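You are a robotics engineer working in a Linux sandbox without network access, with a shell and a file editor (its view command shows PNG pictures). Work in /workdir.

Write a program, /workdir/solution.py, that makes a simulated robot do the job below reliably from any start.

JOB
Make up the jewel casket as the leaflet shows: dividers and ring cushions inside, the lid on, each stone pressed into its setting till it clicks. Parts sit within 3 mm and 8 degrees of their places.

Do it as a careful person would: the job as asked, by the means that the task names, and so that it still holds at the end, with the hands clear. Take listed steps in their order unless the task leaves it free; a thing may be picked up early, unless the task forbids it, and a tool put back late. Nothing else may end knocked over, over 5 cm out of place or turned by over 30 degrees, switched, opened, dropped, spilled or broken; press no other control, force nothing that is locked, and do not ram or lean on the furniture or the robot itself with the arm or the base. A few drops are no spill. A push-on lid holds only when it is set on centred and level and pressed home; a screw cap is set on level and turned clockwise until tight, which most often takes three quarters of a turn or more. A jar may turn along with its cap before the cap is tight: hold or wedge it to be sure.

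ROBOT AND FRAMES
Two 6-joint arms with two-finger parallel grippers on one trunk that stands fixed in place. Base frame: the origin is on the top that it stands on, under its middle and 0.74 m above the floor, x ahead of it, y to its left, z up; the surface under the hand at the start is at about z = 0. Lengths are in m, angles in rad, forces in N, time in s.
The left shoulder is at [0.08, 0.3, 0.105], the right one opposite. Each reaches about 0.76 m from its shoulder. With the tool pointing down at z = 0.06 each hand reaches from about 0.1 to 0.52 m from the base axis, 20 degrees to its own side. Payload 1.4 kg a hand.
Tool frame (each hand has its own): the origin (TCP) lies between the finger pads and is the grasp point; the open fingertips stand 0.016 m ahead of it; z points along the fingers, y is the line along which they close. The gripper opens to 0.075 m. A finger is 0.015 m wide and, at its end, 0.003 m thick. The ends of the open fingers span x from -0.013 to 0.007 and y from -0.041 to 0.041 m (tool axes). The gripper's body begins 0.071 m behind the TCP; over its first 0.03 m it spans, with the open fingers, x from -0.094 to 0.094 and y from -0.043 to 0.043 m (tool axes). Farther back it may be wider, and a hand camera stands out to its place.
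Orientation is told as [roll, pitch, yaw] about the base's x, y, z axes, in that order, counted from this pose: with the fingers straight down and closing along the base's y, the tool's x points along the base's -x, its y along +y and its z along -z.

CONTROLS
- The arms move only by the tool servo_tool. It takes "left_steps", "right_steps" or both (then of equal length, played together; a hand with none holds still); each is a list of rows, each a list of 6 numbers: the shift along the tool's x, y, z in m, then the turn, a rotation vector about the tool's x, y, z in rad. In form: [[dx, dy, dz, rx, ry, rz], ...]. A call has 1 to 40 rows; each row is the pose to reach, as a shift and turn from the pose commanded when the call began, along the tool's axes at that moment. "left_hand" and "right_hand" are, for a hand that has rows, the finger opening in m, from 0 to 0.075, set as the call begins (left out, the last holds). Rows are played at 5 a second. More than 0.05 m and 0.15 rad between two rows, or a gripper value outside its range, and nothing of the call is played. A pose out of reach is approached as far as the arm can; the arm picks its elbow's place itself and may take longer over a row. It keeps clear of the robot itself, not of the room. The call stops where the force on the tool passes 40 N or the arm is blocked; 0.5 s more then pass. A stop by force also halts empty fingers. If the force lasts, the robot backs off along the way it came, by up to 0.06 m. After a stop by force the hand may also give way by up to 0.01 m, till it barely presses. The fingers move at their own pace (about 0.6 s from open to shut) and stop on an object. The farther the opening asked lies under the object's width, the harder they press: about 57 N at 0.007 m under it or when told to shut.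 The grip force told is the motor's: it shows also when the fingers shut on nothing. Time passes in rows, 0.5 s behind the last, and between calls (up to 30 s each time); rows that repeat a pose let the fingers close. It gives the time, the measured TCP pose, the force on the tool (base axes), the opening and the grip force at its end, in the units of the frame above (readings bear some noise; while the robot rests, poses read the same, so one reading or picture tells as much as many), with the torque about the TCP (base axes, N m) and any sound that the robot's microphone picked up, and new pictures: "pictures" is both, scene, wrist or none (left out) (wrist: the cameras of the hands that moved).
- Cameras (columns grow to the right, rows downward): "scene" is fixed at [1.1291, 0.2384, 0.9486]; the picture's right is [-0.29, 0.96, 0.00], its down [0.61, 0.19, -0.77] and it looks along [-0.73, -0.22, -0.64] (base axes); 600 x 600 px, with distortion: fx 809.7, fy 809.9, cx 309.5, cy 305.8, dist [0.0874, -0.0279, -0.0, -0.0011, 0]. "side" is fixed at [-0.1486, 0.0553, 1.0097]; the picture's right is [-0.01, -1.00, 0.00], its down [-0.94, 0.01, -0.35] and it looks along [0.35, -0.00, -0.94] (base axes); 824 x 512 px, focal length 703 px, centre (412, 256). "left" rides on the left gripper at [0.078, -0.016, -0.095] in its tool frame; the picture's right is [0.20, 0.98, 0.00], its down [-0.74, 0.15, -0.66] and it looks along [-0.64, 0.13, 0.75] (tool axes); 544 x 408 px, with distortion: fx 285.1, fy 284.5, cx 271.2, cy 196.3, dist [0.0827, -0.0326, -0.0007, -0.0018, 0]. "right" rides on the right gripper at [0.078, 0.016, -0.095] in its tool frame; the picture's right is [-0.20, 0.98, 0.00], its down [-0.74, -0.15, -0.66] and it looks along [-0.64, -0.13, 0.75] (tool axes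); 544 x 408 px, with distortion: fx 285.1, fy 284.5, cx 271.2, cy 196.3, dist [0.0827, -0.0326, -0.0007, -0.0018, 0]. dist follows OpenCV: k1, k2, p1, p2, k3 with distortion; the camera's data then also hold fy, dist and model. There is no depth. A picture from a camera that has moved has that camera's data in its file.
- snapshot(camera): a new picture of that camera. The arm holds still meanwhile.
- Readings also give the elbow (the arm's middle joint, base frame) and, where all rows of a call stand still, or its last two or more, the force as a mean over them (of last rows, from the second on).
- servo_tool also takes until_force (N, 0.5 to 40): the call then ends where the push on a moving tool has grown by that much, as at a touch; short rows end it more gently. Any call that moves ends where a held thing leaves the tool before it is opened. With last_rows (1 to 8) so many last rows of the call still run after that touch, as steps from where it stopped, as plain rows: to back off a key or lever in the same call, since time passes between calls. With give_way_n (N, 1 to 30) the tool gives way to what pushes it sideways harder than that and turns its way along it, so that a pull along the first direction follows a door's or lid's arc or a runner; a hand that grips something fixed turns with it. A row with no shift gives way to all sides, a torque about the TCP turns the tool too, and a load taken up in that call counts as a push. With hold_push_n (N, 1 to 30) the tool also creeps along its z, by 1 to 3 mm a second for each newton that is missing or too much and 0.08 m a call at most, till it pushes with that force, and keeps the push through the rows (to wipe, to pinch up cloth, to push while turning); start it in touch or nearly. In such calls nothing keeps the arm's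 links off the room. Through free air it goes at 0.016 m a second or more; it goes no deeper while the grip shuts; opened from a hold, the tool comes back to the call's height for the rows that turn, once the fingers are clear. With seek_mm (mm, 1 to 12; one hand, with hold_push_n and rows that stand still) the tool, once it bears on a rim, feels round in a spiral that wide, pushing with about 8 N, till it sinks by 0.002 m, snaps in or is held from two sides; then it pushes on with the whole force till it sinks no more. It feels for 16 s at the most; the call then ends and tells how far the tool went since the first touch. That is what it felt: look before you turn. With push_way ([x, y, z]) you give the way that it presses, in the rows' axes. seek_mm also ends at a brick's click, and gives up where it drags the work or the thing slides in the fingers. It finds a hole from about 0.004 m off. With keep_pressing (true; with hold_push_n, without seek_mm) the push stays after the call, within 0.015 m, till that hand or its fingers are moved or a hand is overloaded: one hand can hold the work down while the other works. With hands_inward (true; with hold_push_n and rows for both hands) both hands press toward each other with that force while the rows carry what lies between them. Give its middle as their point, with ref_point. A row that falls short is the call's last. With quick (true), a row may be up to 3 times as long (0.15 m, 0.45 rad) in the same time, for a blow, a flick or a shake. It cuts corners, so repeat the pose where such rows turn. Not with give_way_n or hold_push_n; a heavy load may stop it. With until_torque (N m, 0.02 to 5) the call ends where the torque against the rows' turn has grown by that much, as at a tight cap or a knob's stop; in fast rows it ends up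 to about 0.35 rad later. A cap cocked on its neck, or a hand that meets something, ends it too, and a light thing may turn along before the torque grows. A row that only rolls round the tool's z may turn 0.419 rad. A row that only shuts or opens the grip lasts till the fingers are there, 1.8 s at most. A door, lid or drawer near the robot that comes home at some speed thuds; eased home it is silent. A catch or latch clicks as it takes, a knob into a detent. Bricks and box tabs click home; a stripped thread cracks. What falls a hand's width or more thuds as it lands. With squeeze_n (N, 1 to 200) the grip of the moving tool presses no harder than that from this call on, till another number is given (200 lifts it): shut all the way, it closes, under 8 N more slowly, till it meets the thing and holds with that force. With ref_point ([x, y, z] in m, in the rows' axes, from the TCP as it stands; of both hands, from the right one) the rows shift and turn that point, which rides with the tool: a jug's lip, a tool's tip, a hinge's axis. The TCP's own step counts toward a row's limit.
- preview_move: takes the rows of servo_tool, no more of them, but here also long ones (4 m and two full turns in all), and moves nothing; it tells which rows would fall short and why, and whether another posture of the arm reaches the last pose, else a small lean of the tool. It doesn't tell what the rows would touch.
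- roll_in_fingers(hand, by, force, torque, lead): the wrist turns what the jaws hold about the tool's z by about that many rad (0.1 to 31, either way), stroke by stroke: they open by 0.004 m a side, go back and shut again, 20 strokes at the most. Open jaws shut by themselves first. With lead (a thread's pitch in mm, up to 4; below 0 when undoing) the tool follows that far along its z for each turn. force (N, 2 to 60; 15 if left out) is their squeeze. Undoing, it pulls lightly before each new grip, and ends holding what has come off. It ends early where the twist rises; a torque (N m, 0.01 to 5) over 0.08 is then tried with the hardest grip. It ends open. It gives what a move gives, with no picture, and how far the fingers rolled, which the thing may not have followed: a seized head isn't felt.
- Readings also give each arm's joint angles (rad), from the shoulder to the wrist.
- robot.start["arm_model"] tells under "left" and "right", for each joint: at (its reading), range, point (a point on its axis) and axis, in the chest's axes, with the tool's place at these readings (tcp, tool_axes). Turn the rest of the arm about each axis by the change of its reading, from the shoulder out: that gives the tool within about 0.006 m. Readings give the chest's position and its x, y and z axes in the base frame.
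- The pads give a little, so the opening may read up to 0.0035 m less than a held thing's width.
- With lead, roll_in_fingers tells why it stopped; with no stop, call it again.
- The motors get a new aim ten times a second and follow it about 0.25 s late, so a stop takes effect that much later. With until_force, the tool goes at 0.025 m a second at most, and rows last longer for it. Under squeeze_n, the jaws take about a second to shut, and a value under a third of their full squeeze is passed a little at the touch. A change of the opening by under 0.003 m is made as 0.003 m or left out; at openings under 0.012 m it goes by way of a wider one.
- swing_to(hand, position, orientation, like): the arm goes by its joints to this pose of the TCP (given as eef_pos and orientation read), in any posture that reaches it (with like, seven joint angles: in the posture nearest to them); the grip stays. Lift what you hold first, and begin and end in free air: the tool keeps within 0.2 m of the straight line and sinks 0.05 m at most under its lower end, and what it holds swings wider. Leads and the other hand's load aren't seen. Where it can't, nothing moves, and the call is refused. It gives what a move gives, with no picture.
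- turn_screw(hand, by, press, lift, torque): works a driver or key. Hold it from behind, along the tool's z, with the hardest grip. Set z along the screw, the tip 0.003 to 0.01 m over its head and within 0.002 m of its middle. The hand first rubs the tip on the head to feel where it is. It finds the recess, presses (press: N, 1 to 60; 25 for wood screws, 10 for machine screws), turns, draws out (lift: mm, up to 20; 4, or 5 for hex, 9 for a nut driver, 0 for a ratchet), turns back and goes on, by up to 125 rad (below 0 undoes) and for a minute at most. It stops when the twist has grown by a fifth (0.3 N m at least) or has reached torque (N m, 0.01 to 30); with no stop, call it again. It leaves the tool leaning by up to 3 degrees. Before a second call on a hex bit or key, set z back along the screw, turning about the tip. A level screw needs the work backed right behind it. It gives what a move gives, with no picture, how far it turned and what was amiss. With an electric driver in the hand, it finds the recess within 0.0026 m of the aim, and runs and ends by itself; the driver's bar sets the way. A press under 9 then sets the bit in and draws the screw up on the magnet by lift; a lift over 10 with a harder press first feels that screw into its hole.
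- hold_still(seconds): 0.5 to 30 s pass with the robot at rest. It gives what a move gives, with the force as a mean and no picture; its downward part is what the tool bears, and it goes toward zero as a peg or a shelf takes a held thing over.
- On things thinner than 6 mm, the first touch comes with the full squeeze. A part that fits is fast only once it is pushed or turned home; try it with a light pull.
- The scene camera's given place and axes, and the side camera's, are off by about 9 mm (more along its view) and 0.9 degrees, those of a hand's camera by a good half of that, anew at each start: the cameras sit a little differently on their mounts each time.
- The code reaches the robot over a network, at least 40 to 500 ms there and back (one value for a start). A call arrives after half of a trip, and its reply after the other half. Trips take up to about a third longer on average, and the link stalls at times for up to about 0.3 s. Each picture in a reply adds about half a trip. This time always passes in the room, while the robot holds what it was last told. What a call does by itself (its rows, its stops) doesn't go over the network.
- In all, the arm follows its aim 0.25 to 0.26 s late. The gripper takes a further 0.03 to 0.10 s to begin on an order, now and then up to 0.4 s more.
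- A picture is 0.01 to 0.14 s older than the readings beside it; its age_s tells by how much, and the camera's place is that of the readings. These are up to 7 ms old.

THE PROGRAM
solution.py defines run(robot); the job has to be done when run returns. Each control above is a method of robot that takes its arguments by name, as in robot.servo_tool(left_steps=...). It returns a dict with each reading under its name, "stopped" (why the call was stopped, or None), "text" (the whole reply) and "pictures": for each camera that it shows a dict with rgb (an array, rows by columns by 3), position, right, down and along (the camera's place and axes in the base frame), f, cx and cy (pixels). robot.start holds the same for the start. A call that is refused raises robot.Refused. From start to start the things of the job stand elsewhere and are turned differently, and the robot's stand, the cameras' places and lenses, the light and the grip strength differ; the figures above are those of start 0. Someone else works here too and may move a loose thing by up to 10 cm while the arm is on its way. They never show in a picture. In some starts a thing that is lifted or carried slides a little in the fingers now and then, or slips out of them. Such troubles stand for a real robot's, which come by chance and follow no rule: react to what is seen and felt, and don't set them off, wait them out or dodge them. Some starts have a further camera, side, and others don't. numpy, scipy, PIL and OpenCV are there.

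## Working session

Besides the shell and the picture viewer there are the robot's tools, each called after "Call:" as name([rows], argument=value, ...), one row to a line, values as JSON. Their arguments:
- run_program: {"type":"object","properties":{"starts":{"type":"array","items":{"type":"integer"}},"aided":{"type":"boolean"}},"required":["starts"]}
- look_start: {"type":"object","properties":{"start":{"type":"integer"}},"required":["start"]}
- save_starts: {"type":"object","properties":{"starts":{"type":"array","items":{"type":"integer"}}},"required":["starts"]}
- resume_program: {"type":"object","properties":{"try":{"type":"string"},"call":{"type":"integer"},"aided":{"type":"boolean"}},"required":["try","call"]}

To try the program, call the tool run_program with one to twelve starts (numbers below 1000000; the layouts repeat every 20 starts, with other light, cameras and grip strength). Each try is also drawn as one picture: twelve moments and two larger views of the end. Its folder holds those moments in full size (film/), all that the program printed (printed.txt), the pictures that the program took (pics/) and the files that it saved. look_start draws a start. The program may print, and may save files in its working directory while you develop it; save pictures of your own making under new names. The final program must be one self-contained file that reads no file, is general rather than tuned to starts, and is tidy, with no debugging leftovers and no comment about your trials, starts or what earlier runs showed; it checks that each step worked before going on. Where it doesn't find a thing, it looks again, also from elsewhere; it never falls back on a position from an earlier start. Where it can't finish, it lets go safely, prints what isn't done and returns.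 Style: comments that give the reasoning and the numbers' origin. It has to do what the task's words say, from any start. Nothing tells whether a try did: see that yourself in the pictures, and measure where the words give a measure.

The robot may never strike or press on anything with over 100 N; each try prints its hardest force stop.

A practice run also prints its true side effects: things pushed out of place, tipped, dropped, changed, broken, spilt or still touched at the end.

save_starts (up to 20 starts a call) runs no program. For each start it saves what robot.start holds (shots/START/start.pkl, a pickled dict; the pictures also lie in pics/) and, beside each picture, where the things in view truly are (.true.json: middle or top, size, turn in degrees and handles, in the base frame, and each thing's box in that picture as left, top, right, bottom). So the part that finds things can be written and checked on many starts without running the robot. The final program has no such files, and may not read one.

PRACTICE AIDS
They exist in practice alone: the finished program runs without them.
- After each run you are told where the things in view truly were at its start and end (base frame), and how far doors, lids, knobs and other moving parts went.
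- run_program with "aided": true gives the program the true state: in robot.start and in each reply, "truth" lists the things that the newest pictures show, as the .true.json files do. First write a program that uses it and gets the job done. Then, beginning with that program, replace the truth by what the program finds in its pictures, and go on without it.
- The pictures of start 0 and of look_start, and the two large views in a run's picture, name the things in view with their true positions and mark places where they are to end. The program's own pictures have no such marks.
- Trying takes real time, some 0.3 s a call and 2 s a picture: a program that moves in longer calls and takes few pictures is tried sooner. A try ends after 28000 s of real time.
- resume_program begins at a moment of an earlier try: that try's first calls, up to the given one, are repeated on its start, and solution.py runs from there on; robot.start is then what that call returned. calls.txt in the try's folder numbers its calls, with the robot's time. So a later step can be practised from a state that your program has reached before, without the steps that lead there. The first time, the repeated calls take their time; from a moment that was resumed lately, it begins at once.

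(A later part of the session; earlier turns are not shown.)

```bash
cd /workdir; cat src/50_parts.py
```

```text
# ---------------------------------------------------------------- the parts of the kit
# A part's own frame has its origin in the middle of its foot, and x along its length.

BEZEL_TOP, KNOB_TOP = 11.8, 29.8  # mm over the lid's foot

# The tool's pose in the part's frame, the width between the pads, whether the part has to be set
# down and taken anew before it can go in, and how much worse it is than the ideal grip.
Grip = collections.namedtuple('Grip', 'pose width rough fault')


def grip(point, depth, width, azimuth=0, lean=0, roll=0, rough=False, fault=0.0):
    """A grip whose fingertips reach some depth past a point (mm and degrees). Leaning turns the
    hand about the line along which it closes, so the pads still lie flat; rolling does not."""
    turned = (pose(np.multiply(point, MM), UP * azimuth * DEG) @ pose(turn=(0, lean * DEG, 0))
              @ pose(turn=(roll * DEG, 0, 0)))
    return Grip(turned @ tool_pose(UP * (FINGERTIP - depth * MM)), width * MM, rough or roll != 0,
                fault + abs(lean) / 60 + abs(roll) / 30 + 0.3 * rough)


def stone_grips(corners, turns):
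    """Upright, the tips end 4.6 mm over the stone's foot: on its girdle, yet above the setting.
    From the side or from below they only have to get past its middle. Only a grip across the
    flats is exact; the others serve to get a stone out of a tight place or on to its foot."""
    grips = []
    for azimuth in range(0, 360 // turns, 15):
        width = round(np.ptp(apply(flat(0, 0, 0, -azimuth * DEG), corners)[:, 1]) / MM)
        square = azimuth % 90 == 0
        grips += [grip((0, 0, 7), depth, width, azimuth, lean, roll, azimuth != 0,
                       0.1 * (depth < 2) + 0.3 * (not square))
                  for lean in range(-180, 180, 6 if square else 18)
                  for depth in ([max(2.4 - abs(lean) / 10, 1)] if abs(lean) < 20 else [1.3, 3.5])
                  for roll in ((0, -12, 12, -22, 22) if square and lean % 18 == 0 else [0])]
    return grips


def cushion_grips():
    """End to end, by the upper half: the fingers then stay above the dividers."""
    return [grip((0, 0, 11), 0, across, azimuth, lean, roll, azimuth == 0)
            for azimuth, across in ((90, 39), (0, 36)) for lean in range(-180, 180, 6)
            for roll in (0, -10, 10, -20, 20, -30, 30)]


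def divider_grips(ideal):
    """Deep, so that the divider does not pivot, and beside its middle, where the other one
    crosses. The ideal place is given along the tool's x, which points toward the camera."""
    return [grip((x, 0, 22), 14, 3, lean=lean, fault=abs(x - ideal) / 60)
            for x in (-22, -12, 12, 22) for lean in range(-24, 25, 6)]


def knob_grips():
    return [grip((0, 0, 22), 4.5, 21, azimuth, lean)
            for azimuth in range(0, 180, 15) for lean in range(-18, 19, 6)]


class Kind:
    """A kind of part. Its seats are (x, y, z, yaw) in mm and degrees, in the frame of the casket or
    of the lid. It looks the same after 1 / turns of a full turn. The last stretch of its way in,
    the lead, has to be straight down. Tilted by one of the rests, it can lie on a level top."""

    def __init__(self, name, corners, seats, turns, grips, lead, rests=(0,), marks=None,
                 squeeze=200):
        self.name, self.corners, self.grips = name, corners, grips
        self.marks, self.squeeze = marks, squeeze
        self.seats = [flat(x * MM, y * MM, z * MM, yaw * DEG) for x, y, z, yaw in seats]
        self.turns = flat(0, 0, 0, np.arange(turns) * 2 * np.pi / turns)
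        self.lead, self.rests = lead * MM, np.array(rests) * DEG
        self.size = corners.max(0)  # half length, half width and height
        self.middle = UP * self.size[2] / 2
        self.radius = np.median(length(corners - self.middle))
        self.round = turns > 4


def divider(name, half, seats, ideal):
    corners = block(-half, half, -1.5, 1.5, 0, 22)
    return Kind(name, corners, seats, 2, divider_grips(ideal), 33, marks=[Solid(corners, 'divider')])


def stone(name, corners, settings, turns, rests=(0, 90, 135), top=BEZEL_TOP):
    """A seated stone's foot lies 2.8 mm under the top of its bezel."""
    return Kind(name, corners, [(x, y, top - 2.8, 0) for x, y in settings], turns,
                stone_grips(corners, turns), 6, rests)


def bezel(shape, middle, top=BEZEL_TOP):
    return Solid(stack((shape + middle, top - 3.3), (shape + middle, top)), 'gold')


CORNER_SETTINGS = list(itertools.product((-50, 50), (-29, 29)))
OVAL_SETTINGS, SQUARE_SETTINGS = [(0, -30), (0, 30)], [(-36, 0), (36, 0)]
BEZELS = ([bezel(oval(8.6, 8.6), middle) for middle in CORNER_SETTINGS]
          + [bezel(oval(12.56, 8.6), middle) for middle in OVAL_SETTINGS]
          + [bezel(cut_square(8.63, 2.4), middle) for middle in SQUARE_SETTINGS]
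          + [bezel(oval(9.5, 9.5), (0, 0), KNOB_TOP)])

LONG_DIVIDER = divider('long divider', 63.5, [(0, 0, 16, 90)], -12)
SHORT_DIVIDER = divider('short divider', 41.5, [(0, -22, 16, 0), (0, 22, 16, 0)], 12)
CUSHION = Kind('cushion', rounded_block(19.2, 17.55, 19.6, 4.1),
               [(-20.5, 0, 16, 90), (20.5, 0, 16, 90)], 2, cushion_grips(), 22, (0, 90, 180),
               squeeze=20)  # narrows the foam by 4 mm, which eases it between the dividers
LID = Kind('lid', np.vstack([block(-68, 68, -46.65, 46.65, 0, 8.5), BEZELS[-1].corners]),
           [(0, 0, 40, 90)], 2, knob_grips(), 10, marks=BEZELS)
TURQUOISE = stone('turquoise', cabochon(6.85, 6.85), CORNER_SETTINGS, 24)
CARNELIAN = stone('carnelian', cabochon(11, 6.9), OVAL_SETTINGS, 2)
LAPIS = stone('lapis', stack((cut_square(7.08, 1.85), 0), (cut_square(7.08, 1.85), 8.8),
                             (cut_square(3.1, 0.8), 14)), SQUARE_SETTINGS, 4, (0, 90, 135, 180))
AMETHYST = stone('amethyst', cabochon(7.95, 7.95), [(0, 0)], 24, top=KNOB_TOP)
DIVIDERS = [LONG_DIVIDER, SHORT_DIVIDER]
STONES = [TURQUOISE, CARNELIAN, LAPIS, AMETHYST]
KIT = DIVIDERS + [CUSHION, LID] + STONES  # in the leaflet's order


def level(place, height=None):
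    return flat(*place[:2, 3], place[2, 3] if height is None else height, yaw_of(place))


def turned_spread(hold, shift, turn):
    """A covariance given along the tool's axes, for a twist about the held part's axes."""
    turning = np.kron(np.eye(2), hold[:3, :3])
    return turning.T @ spread(shift, turn) @ turning


class Part:
    """One part, and where it is believed to be."""

    def __init__(self, kind, place):
        self.kind, self.place = kind, place
        self.hold = None  # its pose in the tool frame, while a hand has it
        self.seat = None  # its number among the kind's seats, once it is fitted
        self.misses = 0  # the views in a row that should have shown it and did not
        self.seen_from = np.inf  # the distance of the view that placed it

    @property
    def middle(self):
        return apply(self.place, self.kind.middle)

    @property
    def corners(self):
        return apply(self.place, self.kind.corners)

    def obstacles(self):
        """Loose parts count as 2 mm larger, since some have only been seen from afar."""
        a, b, height = self.kind.size / MM + (2 if self.seat is None else 0.5)
        if self.kind is LID:
            return [box(self.place, a, b, 0, BEZEL_TOP), box(self.place, 11, None, 0, KNOB_TOP)]
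        return [box(self.place, a, None if self.kind.round else b, 0, height)]

    def share_in_sight(self, view, obstacles):
        """How much of it a view has to show, if it is still there."""
        points = self.middle + (self.corners - self.middle)[::1 + len(self.kind.corners) // 20] * 0.8
        shown = view.shows(view.project(points), 8) & (length(points - view.eye) < 0.3)
        for obstacle in obstacles:
            if shown.any() and obstacle.top > self.middle[2]:
                shown &= ~obstacle.hides(points, view.eye)
        return shown.mean()


class Panel(Part):
    """The lid or a divider: flat parts, which are found by the edges of their marks."""

    def _fit(self, views, guess, covariance, reaches):
        fit = Fit(views, self.kind.marks, guess, covariance, reaches, slack=0.4 * MM)
        fit.place = pose(fit.shifts[-1]) @ fit.place  # as the last view has it
        return fit

    def _upright_fit(self, views, height, reaches):
        return self._fit(views, level(self.place, height),
                         spread((4 * MM, 4 * MM, 0.3 * MM), np.array([0.2, 0.2, 4]) * DEG), reaches)

    def locate(self, views, floors, reaches=(8, 5, 3, 2, 2)):
        """Fits its pose to some views, as standing on a floor unless they clearly say otherwise.
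        Gives whether it was found."""
        height = min((floor.top for floor in floors), key=lambda top: abs(top - self.place[2, 3]))
        fit = self._upright_fit(views, height, reaches)
        if fit.quality < 0.55:
            free = self._fit(views, self.place, spread(4 * MM, 5 * DEG), reaches)
            fit = free if free.quality > fit.quality + 0.15 else fit
        if len(views) > 1: note('    locate', None, None, kind=self.kind.name, tilt=round(tilt_of(fit.place) / DEG, 1), n=fit.count, share=round(fit.share, 2), q=round(fit.quality, 2))  #D
        if fit.count > 25 and fit.share > 0.45:
            self.place = fit.place
            return True
        return False

    def follow(self, view, floors):
        """Whether a view shows it. Only views about as near as the best so far move it."""
        distance, before = length(self.middle - view.eye), self.place
        if distance > 0.33 or not self.locate([view], floors):
            return False
        if distance > 1.2 * self.seen_from:
            self.place = before
        self.seen_from = min(self.seen_from, distance)
        return True

    def confirm(self, view, floors):
        """Whether what was spotted in a view is truly such a part."""
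        self.seen_from = length(self.middle - view.eye)
        return self.locate([view], floors, (14, 10, 7, 5, 3, 2, 2))

    def in_hand(self, view, tool):
        """Its pose in the tool frame as a view shows it, or None. The pads fix all but the
        slide and the pivot between them; the lid's round knob can also spin and tip."""
        turn = (3, 5, 3) if self.kind is LID else (0.3, 3, 0.15)
        covariance = turned_spread(self.hold, np.array([2, 0.3, 2]) * MM, np.array(turn) * DEG)
        fit = self._fit([view], tool @ self.hold, covariance, (12, 8, 5, 3, 2, 2))
        note('    in hand', None, None, n=fit.count, share=round(fit.share, 2), q=round(fit.quality, 2))  #D
        return inverse(tool) @ fit.place if fit.count > 20 and fit.share > 0.4 else None


class Lump(Part):
    """A stone or a cushion, found by its colour. It may lie any way up."""

    def blob_in(self, view, obstacles=()):
        blobs = [blob for blob in find_blobs(view, self.kind.name)
                 if blob.miss(self.middle) < self.kind.size[0] + 5 * MM]
        if not blobs:
            return None
        blob = min(blobs, key=lambda blob: blob.miss(self.middle))
        blob.drop_hidden_planes(self.middle, obstacles)
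        return blob

    def follow(self, view, floors):
        """Whether a view shows it. Only views about as near as the best so far move it."""
        blob, distance = self.blob_in(view), length(self.middle - view.eye)
        if blob and blob.whole > 0.8 and distance < 1.2 * self.seen_from:
            self.place = pose(blob.at_height(self.middle[2]) - self.middle) @ self.place
            self.seen_from = min(self.seen_from, distance)
        return blob is not None

    confirm = follow

    def _guesses(self, tilts):
        spins = [0] if self.kind.round else np.arange(0, 360 / len(self.kind.turns), 30)
        return [pose(self.middle, UP * azimuth * DEG) @ pose(turn=(0, tilt * DEG, 0))
                @ pose(-self.kind.middle, UP * spin * DEG) for tilt in tilts for spin in spins
                for azimuth in (range(0, 360, 45) if 0 < tilt < 180 else [0])]

    def _bare_foot(self, place, blob):
        """Whether the foot, in this pose, faces the eye and is evenly shaded there, as a flat face
        is. An outline hardly tells the top from the foot."""
        if unit(place[:3, 3] - blob.eye) @ place[:3, 2] < 0.35:
            return False
        rings = np.vstack([oval(*self.kind.size[:2] * scale, 12) for scale in (0.2, 0.45, 0.7)])
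        shades = blob.view.sample(blob.view.project(apply(place, np.c_[rings, np.zeros(36)]))[None])
        return shades.sum(2).std() < 0.08 * shades.sum(2).mean()

    def locate(self, views, floors):
        """Fits its pose to some close views. Gives whether it was found.

        An upright part fits the outlines up to about 15 worse than the best tilted pose, which has
        more freedom; for a part that truly lies tilted, the difference is above 45. So tilted poses
        are charged 12, and up to 30 where the part could not rest so without leaning on something.
        """
        blobs = [self.blob_in(view, floors) for view in views]
        if blobs[-1] is None or blobs[-1].whole < 0.25:
            return False
        blobs = [blob for blob in blobs if blob and blob.whole >= 0.25]
        heights, corners = np.array([floor.top for floor in floors]), self.kind.corners
        upright, costs = fit_blobs(corners, blobs, self._guesses([0]),
                                   spread(5 * MM, (0.002, 0.002, 0.5)), heights)
        tilted, more = fit_blobs(corners, blobs, self._guesses([35, 90, 135, 180]),
                                 spread(5 * MM, 0.4), heights)
        unrest = np.abs(tilt_of(tilted)[:, None] - self.kind.rests).min(1)
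        more += 12 + np.minimum((unrest / (6 * DEG)) ** 2, 18)
        more += [sum(-15 * self._bare_foot(place, blob) for blob in blobs)
                 + 20 * (self.kind is CUSHION and tilt_of(place) > 60 * DEG) for place in tilted]
        place = np.concatenate([upright, tilted])[np.r_[costs, more].argmin()]
        note('    locate', None, None, kind=self.kind.name, planes=[len(b.normals) for b in blobs], up=round(costs.min()), tilted=round(more.min()), tilt=round(tilt_of(place) / DEG))  #D
        if min(costs.min(), more.min()) > 3 * sum(len(blob.normals) for blob in blobs) + 20:
            return False
        if self.kind.round and tilt_of(place) > 5 * DEG:  # lets its y, where the pads go, lie level
            place = place @ flat(0, 0, 0, np.arctan2(place[2, 1], place[2, 0]))
        self.place = place
        return True

    def in_hand(self, view, tool):
        """Its pose in the tool frame as a view shows it, or None."""
        blob = self.blob_in(view)
        if blob is None or len(blob.normals) < 5:
            return None
        turn = (12, 8, 6) if self.kind is CUSHION else (1, 3, 1)
        covariance = turned_spread(self.hold, np.array([1.5, 0.2, 1]) * MM, np.array(turn) * DEG)
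        places, costs = fit_blobs(self.kind.corners, [blob], [tool @ self.hold], covariance)
        note('    in hand', None, None, planes=len(blob.normals), cost=round(costs[0]))  #D
        return inverse(tool) @ places[0]


# ---------------------------------------------------------------- spotting parts in a view

def spot_lumps(view, kind, floors):
    """A part for each patch that has the kind's colour, and its size if it rests on a floor."""
    for blob in find_blobs(view, kind.name):
        if blob.whole < 0.6 or blob.ray[2] > -0.3:
            continue
        found = []
        for floor in floors:
            middle = blob.at_height(floor.top + kind.middle[2])
            radius = blob.radius * length(middle - view.eye)
            if (floor.distance(middle - kind.middle) < kind.size[1]
                    and all(other.distance(middle) > 0 and not other.hides(middle, view.eye)
                            for other in floors)):
                found.append((abs(np.log(radius / kind.radius)), middle))
        error, middle = min(found, key=lambda entry: entry[0], default=(np.inf, None))
        if error < 0.3 and length(middle - view.eye) < 0.4:
            yield Lump(kind, pose(middle - kind.middle))


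def spot_dividers(view):
    """A part for each long, narrow piece of wood on the mat."""
    step = 1.5 * MM
    colours, valid, points = view.plan(MAT_TOP + 11 * MM, (0, 0), MAT_HALF + 0.02, step)
    behind = view.eye + (points - view.eye) * (view.eye[2] - MAT_TOP) / (view.eye[2] - points[..., 2:])
    wood = (valid & (redness(colours) > 0.15) & (blueness(colours) < -0.15)
            & (np.abs(behind[..., :2]) < MAT_HALF - 3 * MM).all(-1)
            & ~FRAME_BOX.hides(behind, view.eye, 3 * MM) & ~CASKET_BOX.hides(behind, view.eye, 3 * MM))
    count, labels = cv2.connectedComponents(wood.astype(np.uint8))
    cut_off = labels[cv2.dilate((~valid).astype(np.uint8), np.ones((3, 3))) > 0]
    for label in np.setdiff1d(np.flatnonzero(np.bincount(labels.ravel()) > 80), np.r_[0, cut_off]):
        cells = points[labels == label]
        axis = np.linalg.eigh(np.cov(cells.T))[1][:, -1]
        along, across = (cells - cells.mean(0)) @ axis, (cells - cells.mean(0)) @ np.cross(UP, axis)
        # Seen aslant, a divider's height adds to its length.
        ray = cells.mean(0) - view.eye
        half = (np.ptp(along) - abs(ray @ axis / ray[2]) * 18 * MM) / 2
        middle = cells.mean(0) + axis * (along.max() + along.min()) / 2
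        for kind in DIVIDERS:
            if abs(half - kind.size[0]) < 8 * MM and across.std() < 15 * MM:
                yield Panel(kind, flat(*middle[:2], MAT_TOP, np.arctan2(axis[1], axis[0])))


def spot_lid(view):
    """A part for the place where gold lies most like the lid's bezels."""
    step = 2.5 * MM
    colours, valid, points = view.plan(MAT_TOP + 7 * MM, view.eye, (0.3, 0.3), step)
    gold = np.clip((-blueness(colours) - 0.2 - np.abs(redness(colours) - 0.1)) / 0.2, 0, 1)

    def pattern(yaw):
        x, y = turned_grid(0.085, step, yaw)
        rings = np.any([np.hypot(x / MM - u, y / MM - v) < 9
                        for u, v in CORNER_SETTINGS + OVAL_SETTINGS + SQUARE_SETTINGS], 0)
        plate = (np.abs(x) < 62 * MM) & (np.abs(y) < 41 * MM) & (np.hypot(x, y) > 20 * MM) & ~rings
        return (rings / rings.sum() - plate / plate.sum()).astype(np.float32)

    score, cell, yaw = best_pattern_match(gold, valid, pattern, np.arange(0, 180, 5) * DEG)
    if score > 0.15:
        yield Panel(LID, flat(*points[cell][:2], MAT_TOP - 4 * MM, yaw))
```

```bash
cd /workdir; cat src/60_bench.py src/70_planner.py
```

```text
# ---------------------------------------------------------------- the bench

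class Bench:
    """What is known of the bench and the things on it, and the looking that keeps it known."""

    def __init__(self, robot):
        self.arms = [Arm(robot, 'right'), Arm(robot, 'left')]
        self.casket = np.eye(4)  # it has about 1 mm of play in its frame
        self.lid = None  # the part, once it is on the casket
        self.leaflet = None
        self.parts = []
        self.clips = []

    def loose(self, kind):
        return [part for part in self.parts if part.kind is kind and part.seat is None]

    def free_seats(self, kind):
        taken = [part.seat for part in self.parts if part.kind is kind]
        return [seat for seat in range(len(kind.seats)) if seat not in taken]

    def seat_pose(self, kind, seat):
        return (self.lid.place if kind in STONES else self.casket) @ kind.seats[seat]

    def missing(self, kind):
        return len(self.loose(kind)) < len(self.free_seats(kind))

    # ------------------------------------------------------------ what is in the way

    def furniture(self):
        """The tall things. Until the leaflet is located, it counts as wide and near."""
        things = [box(self.arms[0].calibration.base, radius, None, 0, top)  # the robot's mast
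                  for radius, top in ((50, 45), (40, 95), (22, 1000))]
        for arm in self.arms:
            things += [box(pose(arm.foot), 40, None, 0, 60), box(pose(arm.foot), 55, None, 60, 160)]
        place, half = (flat(0.135, 0), 300) if self.leaflet is None else (self.leaflet, 215)
        easel = place @ pose(turn=(0, LEAFLET_LEAN, 0)) @ pose((0.1, 0, 0))
        workbench = flat(0, 0.78)  # stands on the table, 0.27 m beyond the end of the mat
        return things + [box(easel, 102, half, -100, LEAFLET_LENGTH / MM),
                         box(workbench, 600, 200, 0, 165)]

    def floors(self):
        """The level tops that a part may rest on."""
        inside = (box(self.lid.place, 68, 46.65, -28, 8.5) if self.lid
                  else box(self.casket, 42, 64, 12, 16))
        return [TABLE_BOX, MAT_BOX, FRAME_BOX, inside]

    def walls(self):
        return [box(self.casket @ flat(side * x * MM, side * y * MM), a, b, 12, 46)
                for side in (-1, 1) for x, y, a, b in ((44.5, 0, 2.5, 69), (0, 66.5, 47, 2.5))]

    def obstacles(self, but=None):
        """All that stands still, but for one part."""
        parts = [part for part in self.parts if part is not but and part.hold is None]
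        return (self.furniture() + self.floors() + self.walls() + self.clips
                + [obstacle for part in parts for obstacle in part.obstacles()])

    # ------------------------------------------------------------ moving the arms about

    def park(self, arm):
        """Brings an arm out to its own side, clear of the other one and of the workbench."""
        outward = 1 if arm.side == 'left' else -1
        aside = np.clip(0.5 - abs(arm.foot[1]), 0, 0.1) if arm.placed else 0.05
        place = tool_pose(arm.foot + (0.15, outward * aside, 0.16), outward * aside * 6)
        if length(arm.tool[:3, 3] - place[:3, 3]) > 0.03:
            arm.swing(arm.posture(place), self.furniture() if self.leaflet is not None else [])

    def make_way(self, arm):
        for other in self.arms:
            if other is not arm:
                self.park(other)

    def go(self, arm, target, **options):
        self.make_way(arm)
        arm.travel(target, self.furniture(), **options)

    # ------------------------------------------------------------ looking

    def look(self, arm):
        """Takes a picture and learns all that it can tell."""
        view = arm.picture()
        clear = view
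        if arm.load is not None:
            arm.load.place = arm.tool @ arm.load.hold
            clear = view.without([arm.load.corners], 8)
        self._track(arm, clear)
        view.camera = clear.camera
        if arm.load is not None:
            arm.load.place = arm.tool @ arm.load.hold
        self._follow_casket(clear)
        self._follow_parts(clear)
        return view

    def _track(self, arm, view):
        """Corrects the arm's calibration by the outlines of the mat and the frame."""
        untouched = all(part.seat is None and part.hold is None for part in self.parts)
        marks = [MAT, FRAME] + ([OPENING] + RIBS if untouched else [])
        doubt = arm.calibration.doubt(arm.angles)
        ahead = carry_twist(pose(-apply(arm.tool, (0, 0, 0.05))))[:3]
        pixels = np.sqrt(np.linalg.eigvalsh(ahead @ doubt @ ahead.T).max()) * view.focal[0] / 0.2
        reaches = [reach for reach in (20, 14, 10) if reach < 5 * pixels] + [6, 4, 3, 2, 2]
        fit = Fit([view], marks, np.eye(4), doubt, reaches, hidden_on_bench)
        before = arm.tool  #D
        if fit.count > 30 and fit.share > 0.3:
            arm.calibration.correct(arm.angles, fit)
            view.camera = arm.tool @ arm.mount
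        note('    track', arm, before, n=fit.count, share=round(fit.share, 2))  #D

    def _follow_casket(self, view):
        """Fits the casket, or the lid on it, to this very view. What is left of the calibration's
        error then shifts hand and target alike."""
        covariance = spread((MM, MM, 0.4 * MM), np.array([0.15, 0.15, 0.6]) * DEG)
        fitted = [part for part in self.parts if part.seat is not None]
        if length(view.eye) > 0.3:
            return
        if self.lid:
            stones = [part.corners for part in fitted if part.kind in STONES]
            guess = level(self.lid.place, LID.seats[0][2, 3])
            fit = Fit([view.without(stones, 2)], BEZELS, guess, covariance, (5, 3, 2, 2))
        else:
            fit = Fit([view], [OPENING] + RIBS, level(self.casket, 0), covariance, (5, 3, 2, 2),
                      hidden_on_bench)
        note('    casket', None, None, lid=bool(self.lid), n=fit.count, share=round(fit.share, 2), at=to_twist(fit.place) * np.r_[[1e3] * 3, [1 / DEG] * 3])  #D
        if fit.count < 40 or fit.share < 0.35:
            return
        if self.lid:
            self.lid.place = fit.place
        else:
            self.casket = fit.place
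        for part in fitted:
            if part is not self.lid and (part.kind in STONES) == bool(self.lid):
                part.place = self.seat_pose(part.kind, part.seat)

    def _follow_parts(self, view):
        """Keeps the list of loose parts true, since someone may move them."""
        floors, screens = self.floors(), self.walls() + self.furniture()
        for part in [part for part in self.parts if part.seat is None and part.hold is None]:
            if part.follow(view, floors):
                part.misses = 0
            elif part.share_in_sight(view, self.obstacles(part)) > 0.8:
                part.misses += 2 if length(part.middle - view.eye) < 0.22 else 1
                if part.misses >= 2:
                    note('    lost', None, None, kind=part.kind.name, at=part.middle * 1e3)  #D
                    self.parts.remove(part)
        spotted = [part for kind in [CUSHION] + STONES if self.free_seats(kind)
                   for part in spot_lumps(view, kind, floors)]
        if any(self.missing(kind) for kind in DIVIDERS):
            spotted += spot_dividers(view)
        if self.missing(LID):
            spotted += spot_lid(view)
        for part in spotted:
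            hidden = any(screen.hides(part.middle, view.eye, 3 * MM) for screen in screens)
            if not hidden and not self._known(part, view) and part.confirm(view, floors):
                note('    new', None, None, kind=part.kind.name, at=part.middle * 1e3)  #D
                self._add(part)

    def _known(self, part, view):
        ray = unit(part.middle - view.eye)
        return any(length(np.cross(other.middle - view.eye, ray)) < min(part.kind.radius, 0.02) + 5 * MM
                   for other in self.parts if other.kind is part.kind)

    def _add(self, part):
        self.parts.append(part)
        if part.kind in DIVIDERS:  # it stands in two clips, which stay behind
            self.clips += [box(part.place @ flat(end * (part.kind.size[0] - 10 * MM), 0), 7, 8.5, 0, 8)
                           for end in (-1, 1)]

    # ------------------------------------------------------------ searching

    def _find_casket(self, arm):
        """Finds the casket from the base frame; from then on the arm works in the bench frame."""
        # Both arms have to reach it, so it stands near the middle line, about 0.3 m ahead.
        guesses = ([apply(inverse(other.calibration.base), (0, 0, 0))
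                    for other in self.arms if other.placed]
                   + [np.array([0.29, y, 0]) for y in (-0.07, 0.08, -0.22, 0.22)])
        for _ in range(9):
            angles = arm.aim_at(guesses.pop(0), 0.17) if guesses else None
            if angles is None:
                continue
            arm.swing(angles, [], gap=WIDE_OPEN)
            view = arm.picture()
            place, share = spot_casket(view, (0.3, 0))
            fit = Fit([view], [OPENING, FRAME], place, spread(0.01, 0.08), (14, 10, 7, 5, 3),
                      hidden_on_bench)
            if share > 0.6 and fit.share > 0.5:
                middle = apply(fit.place, UP * 0.03)
                arm.calibration.base = inverse(flat(*middle[:2], 0, yaw_of(fit.place)))
                arm.placed = True
                view.camera = arm.tool @ arm.mount
                self._track(arm, view)
                arm.balance_colours(view)
                return view
            if share > 0.15:
                guesses.insert(0, place[:3, 3])
        raise Trouble(f'the {arm.side} camera did not find the casket')

    def _viewpoints(self, interest):
        """Moves one hand at a time to where it shows the most of what is still unseen, and yields
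        its arm. The interest is a function that gives a weight for each place on the table."""
        cells = np.array(list(itertools.product(np.arange(-0.28, 0.29, 0.02),
                                                np.arange(-0.54, 0.55, 0.02), [MAT_TOP])))
        furniture = self.furniture()
        weights = interest(cells) * np.all([thing.distance(cells) > 0 for thing in furniture], 0)
        options = []
        for arm in self.arms:
            view, hand = arm.blank_view(), arm.hand()
            for x, y, roll in itertools.product((-0.2, -0.13, -0.06, 0.02, 0.1),
                                                np.arange(-0.4, 0.41, 0.1), (-1.3, 0, 1.3)):
                aim = np.array([x, y, 0])
                angles = arm.aim_at(aim, 0.16, roll) if 0.1 < length(aim - arm.foot) < 0.46 else None
                if angles is None or clearance(arm.calibration.tool(angles), hand, furniture) < 0.02:
                    continue
                view.camera = arm.calibration.tool(angles) @ arm.mount
                around = view.project(cells) + np.array([(0, 0), (12, 0), (-12, 0), (0, 12)])[:, None]
                seen = view.shows(around, 14).all(0) & (length(cells - view.eye) < 0.34)
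                for screen in [CASKET_BOX] + furniture:
                    seen &= ~screen.hides(cells, view.eye, 8 * MM)
                options.append((arm, angles, seen))
        arm = None
        while options:
            gains = [weights[seen].sum() * (1.5 if other is arm else 1) for other, _, seen in options]
            arm, angles, seen = options.pop(int(np.argmax(gains)))
            weights = np.where(seen, weights * 0.1, weights)
            self.make_way(arm)
            arm.swing(angles, furniture, gap=WIDE_OPEN)
            yield arm

    def survey(self):
        """Locates the casket, the leaflet and, as far as possible, every part."""
        views = []
        for arm in self.arms:
            views.append(self._find_casket(arm))
            self.park(arm)
        stops = self._viewpoints(lambda cells: 0.05 + (np.abs(cells[:, :2]) < (0.2, 0.4)).all(1))
        for arm in itertools.islice(stops, 8):
            views.append(arm.picture())
            self._track(arm, views[-1])
        self.leaflet = spot_leaflet(views)
        for view in views:
            self._follow_parts(view)
        for _ in range(10):
            if any(self.missing(kind) for kind in KIT):
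                self.look(next(stops))

    def search(self, kind, near):
        """Looks for a part that is not where it was, from there outward."""
        stops = self._viewpoints(lambda cells: 1 / (0.1 + length(cells - near)) ** 3)
        for _ in range(20):
            if self.loose(kind):
                return
            self.look(next(stops))
        if not self.loose(kind):
            raise Trouble(f'no {kind.name} is to be seen')


# ---------------------------------------------------------------- choosing grips and places

MOST_LEAN = 43 * DEG  # beyond it, the gripper's body reaches as low as the fingertips
SPARES = (16 * MM, 7 * MM)  # how much wider than a part the fingers open: if there is room, if not
RELEASE = 6 * MM  # how much wider they open to let go
HOVER = 30 * MM  # the height over a part or a seat from which the hand takes its aim
CUSHION_DROP = 13 * MM  # a cushion is let go this high over its seat, with the fingers clear

Pick = collections.namedtuple('Pick', 'score arm tool width gap direct lean')
Put = collections.namedtuple('Put', 'tool seat turn')


def lean_in(hold):
    """The angle between the fingers and the upright of the part that they hold."""
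    return np.arccos(np.clip(-hold[..., 2, 2], -1, 1))


class Planner:
    """Chooses the arm, the grip and the place. A part that one grip cannot bring home, because it
    lies on its side or out of one arm's reach, is set down on the mat on its way."""

    def __init__(self, bench):
        self.bench = bench

    @staticmethod
    def rate(arm, tools, gap, lead, obstacles):
        """Rates tool poses up to 1, by the room that the joints and the hand have left, and
        as -inf where they have too little, there or a lead higher up."""
        scores = np.full(len(tools), -np.inf)
        index = np.flatnonzero(tools[:, 2, 2] < -np.cos(MOST_LEAN))
        if len(index):
            margins = np.minimum(arm.margins(tools[index]), arm.margins(raised(tools[index], lead)))
            index, margins = index[margins > LIMIT_MARGIN], margins[margins > LIMIT_MARGIN]
        if len(index):
            hand = arm.hand(gap)
            tips = apply(tools[index], (0, 0, FINGERTIP))[:, 2].min()
            # Heights are known best, so the fingertips may come closer to what lies below them.
            below = clearance(tools[index], hand, [o for o in obstacles if o.top < tips], 2 * MM)
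            beside = clearance(tools[index], hand, [o for o in obstacles if o.top >= tips], 8 * MM)
            quality = np.min([margins / 0.15, beside / (8 * MM), np.minimum(below / (2 * MM) + 0.2, 1)], 0)
            scores[index] = np.where(np.minimum(below, beside) > 0.8 * MM, quality, -np.inf)
        return scores

    def _rate_puts(self, arm, part, holds, widths):
        """Tool poses and their scores for each hold, free seat and turn of the part."""
        kind, bench = part.kind, self.bench
        seats = bench.free_seats(kind)
        goals = np.array([bench.seat_pose(kind, seat) for seat in seats])[:, None] @ kind.turns
        tools = raised(goals, CUSHION_DROP * (kind is CUSHION)) @ inverse(holds)[:, None, None]
        scores = self.rate(arm, tools.reshape(-1, 4, 4), max(widths) + RELEASE, kind.lead,
                           bench.obstacles(part)).reshape(tools.shape[:3])
        # The lid's pinch is weak against twisting, and the others' against a push from aside.
        scores[lean_in(holds) > 25 * DEG] = -np.inf
        return tools, scores, seats

    def put(self, arm, part):
        """The best way to a seat with the part held as it is, or None."""
        if abs(part.hold[1, 2]) > np.sin(6 * DEG):
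            return None
        tools, scores, seats = self._rate_puts(arm, part, part.hold[None], [arm.gap + MM])
        seat, turn = np.unravel_index(scores.argmax(), scores.shape[1:])
        if not np.isfinite(scores.max()):
            return None
        return Put(tools[0, seat, turn], seats[seat], part.kind.turns[turn])

    def prospects(self, part):
        """For each arm and grip, the score of the best way to a seat."""
        grips = part.kind.grips
        fine = [k for k, grip_ in enumerate(grips) if not grip_.rough and lean_in(grip_.pose) < 25 * DEG]
        holds = inverse(np.array([grips[k].pose for k in fine]))
        prospects = {arm: np.full(len(grips), -np.inf) for arm in self.bench.arms}
        for arm in self.bench.arms:
            scores = self._rate_puts(arm, part, holds, [grips[k].width for k in fine])[1]
            prospects[arm][fine] = scores.max((1, 2))
        return prospects

    def pick(self, part, prospects, place=None, shunned=()):
        """The best way to take a part where it lies or would lie, or None. Ways like the shunned
        picks, which have failed, come last."""
        kind, obstacles = part.kind, self.bench.obstacles(part)
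        place = part.place if place is None else place
        poses, widths, _, faults = (np.array(column) for column in zip(*kind.grips))
        picks = []
        for arm, spare, width in itertools.product(self.bench.arms, SPARES, set(widths)):
            if length(place[:3, 3] - arm.foot) > 0.62:
                continue
            own = np.tile(np.flatnonzero(widths == width), len(kind.turns))
            tools = place @ np.repeat(kind.turns, (widths == width).sum(), 0) @ poses[own]
            scores = self.rate(arm, tools, width + spare, 12 * MM, obstacles)
            direct = np.isfinite(prospects[arm][own])
            scores = np.where(direct, np.minimum(scores, prospects[arm][own]) + 3, scores)
            scores -= faults[own] + 0.3 * (spare < SPARES[0])
            scores -= 0.12 * np.minimum(angle_between(arm.tool, tools), 1)  # saves turning about
            for failed in shunned:
                scores -= (failed.arm is arm) * (angle_between(failed.tool, tools) < 20 * DEG)
            k = scores.argmax()
            picks.append(Pick(scores[k], arm, tools[k], width, width + spare, direct[k],
                              lean_in(poses[own[k]])))
        best = max(picks, key=lambda pick: pick.score, default=None)
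        return best if best and np.isfinite(best.score) else None

    def _free_spots(self, part, arms):
        """Places on the mat with room for a part, those that both arms reach easily first."""
        spots = np.array(list(itertools.product(np.arange(-0.1, 0.101, 0.02),
                                                np.arange(-0.28, 0.281, 0.02), [MAT_TOP + 5 * MM])))
        reach = length(part.kind.size[:2])
        room = np.min([obstacle.distance(spots) for obstacle in self.bench.obstacles(part)
                       if obstacle.top > MAT_TOP + MM], 0) - reach
        inside = (MAT_HALF - np.abs(spots[:, :2])).min(1) - reach
        strain = np.max([np.abs(length(spots - arm.foot) - 0.28) for arm in arms], 0)
        order = np.argsort(strain - 2 * np.minimum(room, 0.04))
        return [spots[k] * (1, 1, 0) for k in order if room[k] > 8 * MM and inside[k] > 0]

    def stop(self, arm, part):
        """The tool pose at which to set the held part down so that its next grip is a better one.

        Let go with up to 32 degrees of tilt, a stone or cushion falls on its foot (it tips over at
        about 45). If the hand cannot lean far enough for that, the part is laid on its side.
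        """
        kind, prospects = part.kind, self.prospects(part)
        finishers = [other for other in self.bench.arms if np.isfinite(prospects[other]).any()]
        pitches = np.arange(-42, 43, 3) * DEG
        tilts = tilt_of(np.array([tool_pose((0, 0, 0), 0, pitch) for pitch in pitches]) @ part.hold)
        costs = np.where(tilts < (32 if len(kind.rests) > 1 else 6) * DEG, tilts,
                         1 + np.abs(tilts - 90 * DEG) if len(kind.rests) > 1 else np.inf)
        turned = np.array([[tool_pose((0, 0, 0), yaw, pitch) for pitch in pitches]
                           for yaw in np.arange(0, 360, 20) * DEG]).reshape(-1, 4, 4)
        costs, held = np.tile(costs, len(turned) // len(pitches)), turned @ part.hold
        shifts = -apply(held, kind.middle)
        shifts[:, 2] = MAT_TOP - apply(held, kind.corners)[..., 2].min(1)
        helper = arm if arm in finishers or not finishers else finishers[0]
        options, obstacles = [], self.bench.obstacles(part)
        for spot in self._free_spots(part, [arm, helper])[:40:2]:
            tools = pose(spot + shifts) @ turned
            scores = self.rate(arm, tools, arm.gap + RELEASE + MM, 8 * MM, obstacles) / 6 - costs
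            for k in np.argsort(-scores)[:12:3]:
                if not np.isfinite(scores[k]):
                    break
                lying = tools[k] @ part.hold
                upright = costs[k] < 1
                rest = flat(*spot[:2], MAT_TOP, yaw_of(lying)) if upright else lying
                pick = self.pick(part, prospects, rest)
                if pick:
                    good = pick.direct if upright else pick.lean < 66 * DEG
                    options.append((scores[k] + good + 0.2 * min(pick.score - 3 * pick.direct, 0.5), tools[k]))
                    if good and upright and pick.score > 3.3 and scores[k] + costs.min() > -0.25:
                        return tools[k]
            if len(options) >= 24:
                break
        return max(options, key=lambda option: option[0])[1] if options else None

    def side_view(self, arm, part, eyes):
        """A tool pose from which the camera sees a part close, aslant, and from another side than
        the given eyes do. Outlines from two sides tell how the part lies."""
        obstacles, others = self.bench.obstacles(), self.bench.obstacles(part)
        tools = np.array([pose(part.middle, UP * yaw) @ tool_pose((-back, 0, height), 0, pitch)
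                          for yaw in np.arange(0, 360, 20) * DEG for back in (0, 0.035)
                          for height in (0.06, 0.085) for pitch in np.array([-20, 0, 20]) * DEG])
        scores = self.rate(arm, tools, WIDE_OPEN, 0, obstacles)
        scores[clearance(tools, arm.hand(), obstacles) < 0.012] = -np.inf
        view = arm.blank_view()
        for k in np.flatnonzero(np.isfinite(scores)):
            view.camera = tools[k] @ arm.mount
            sight = view.eye - part.middle
            apart = min([length(unit(sight) - unit(eye - part.middle)) for eye in eyes] + [0.85])
            scores[k] = (scores[k] / 2 + apart - abs(unit(sight)[2] - 0.68) - 3 * length(sight)
                         + 2 * part.share_in_sight(view, others))
        if not np.isfinite(scores.max()):
            raise Trouble(f'no camera gets near the {part.kind.name}')
        return tools[scores.argmax()]
```

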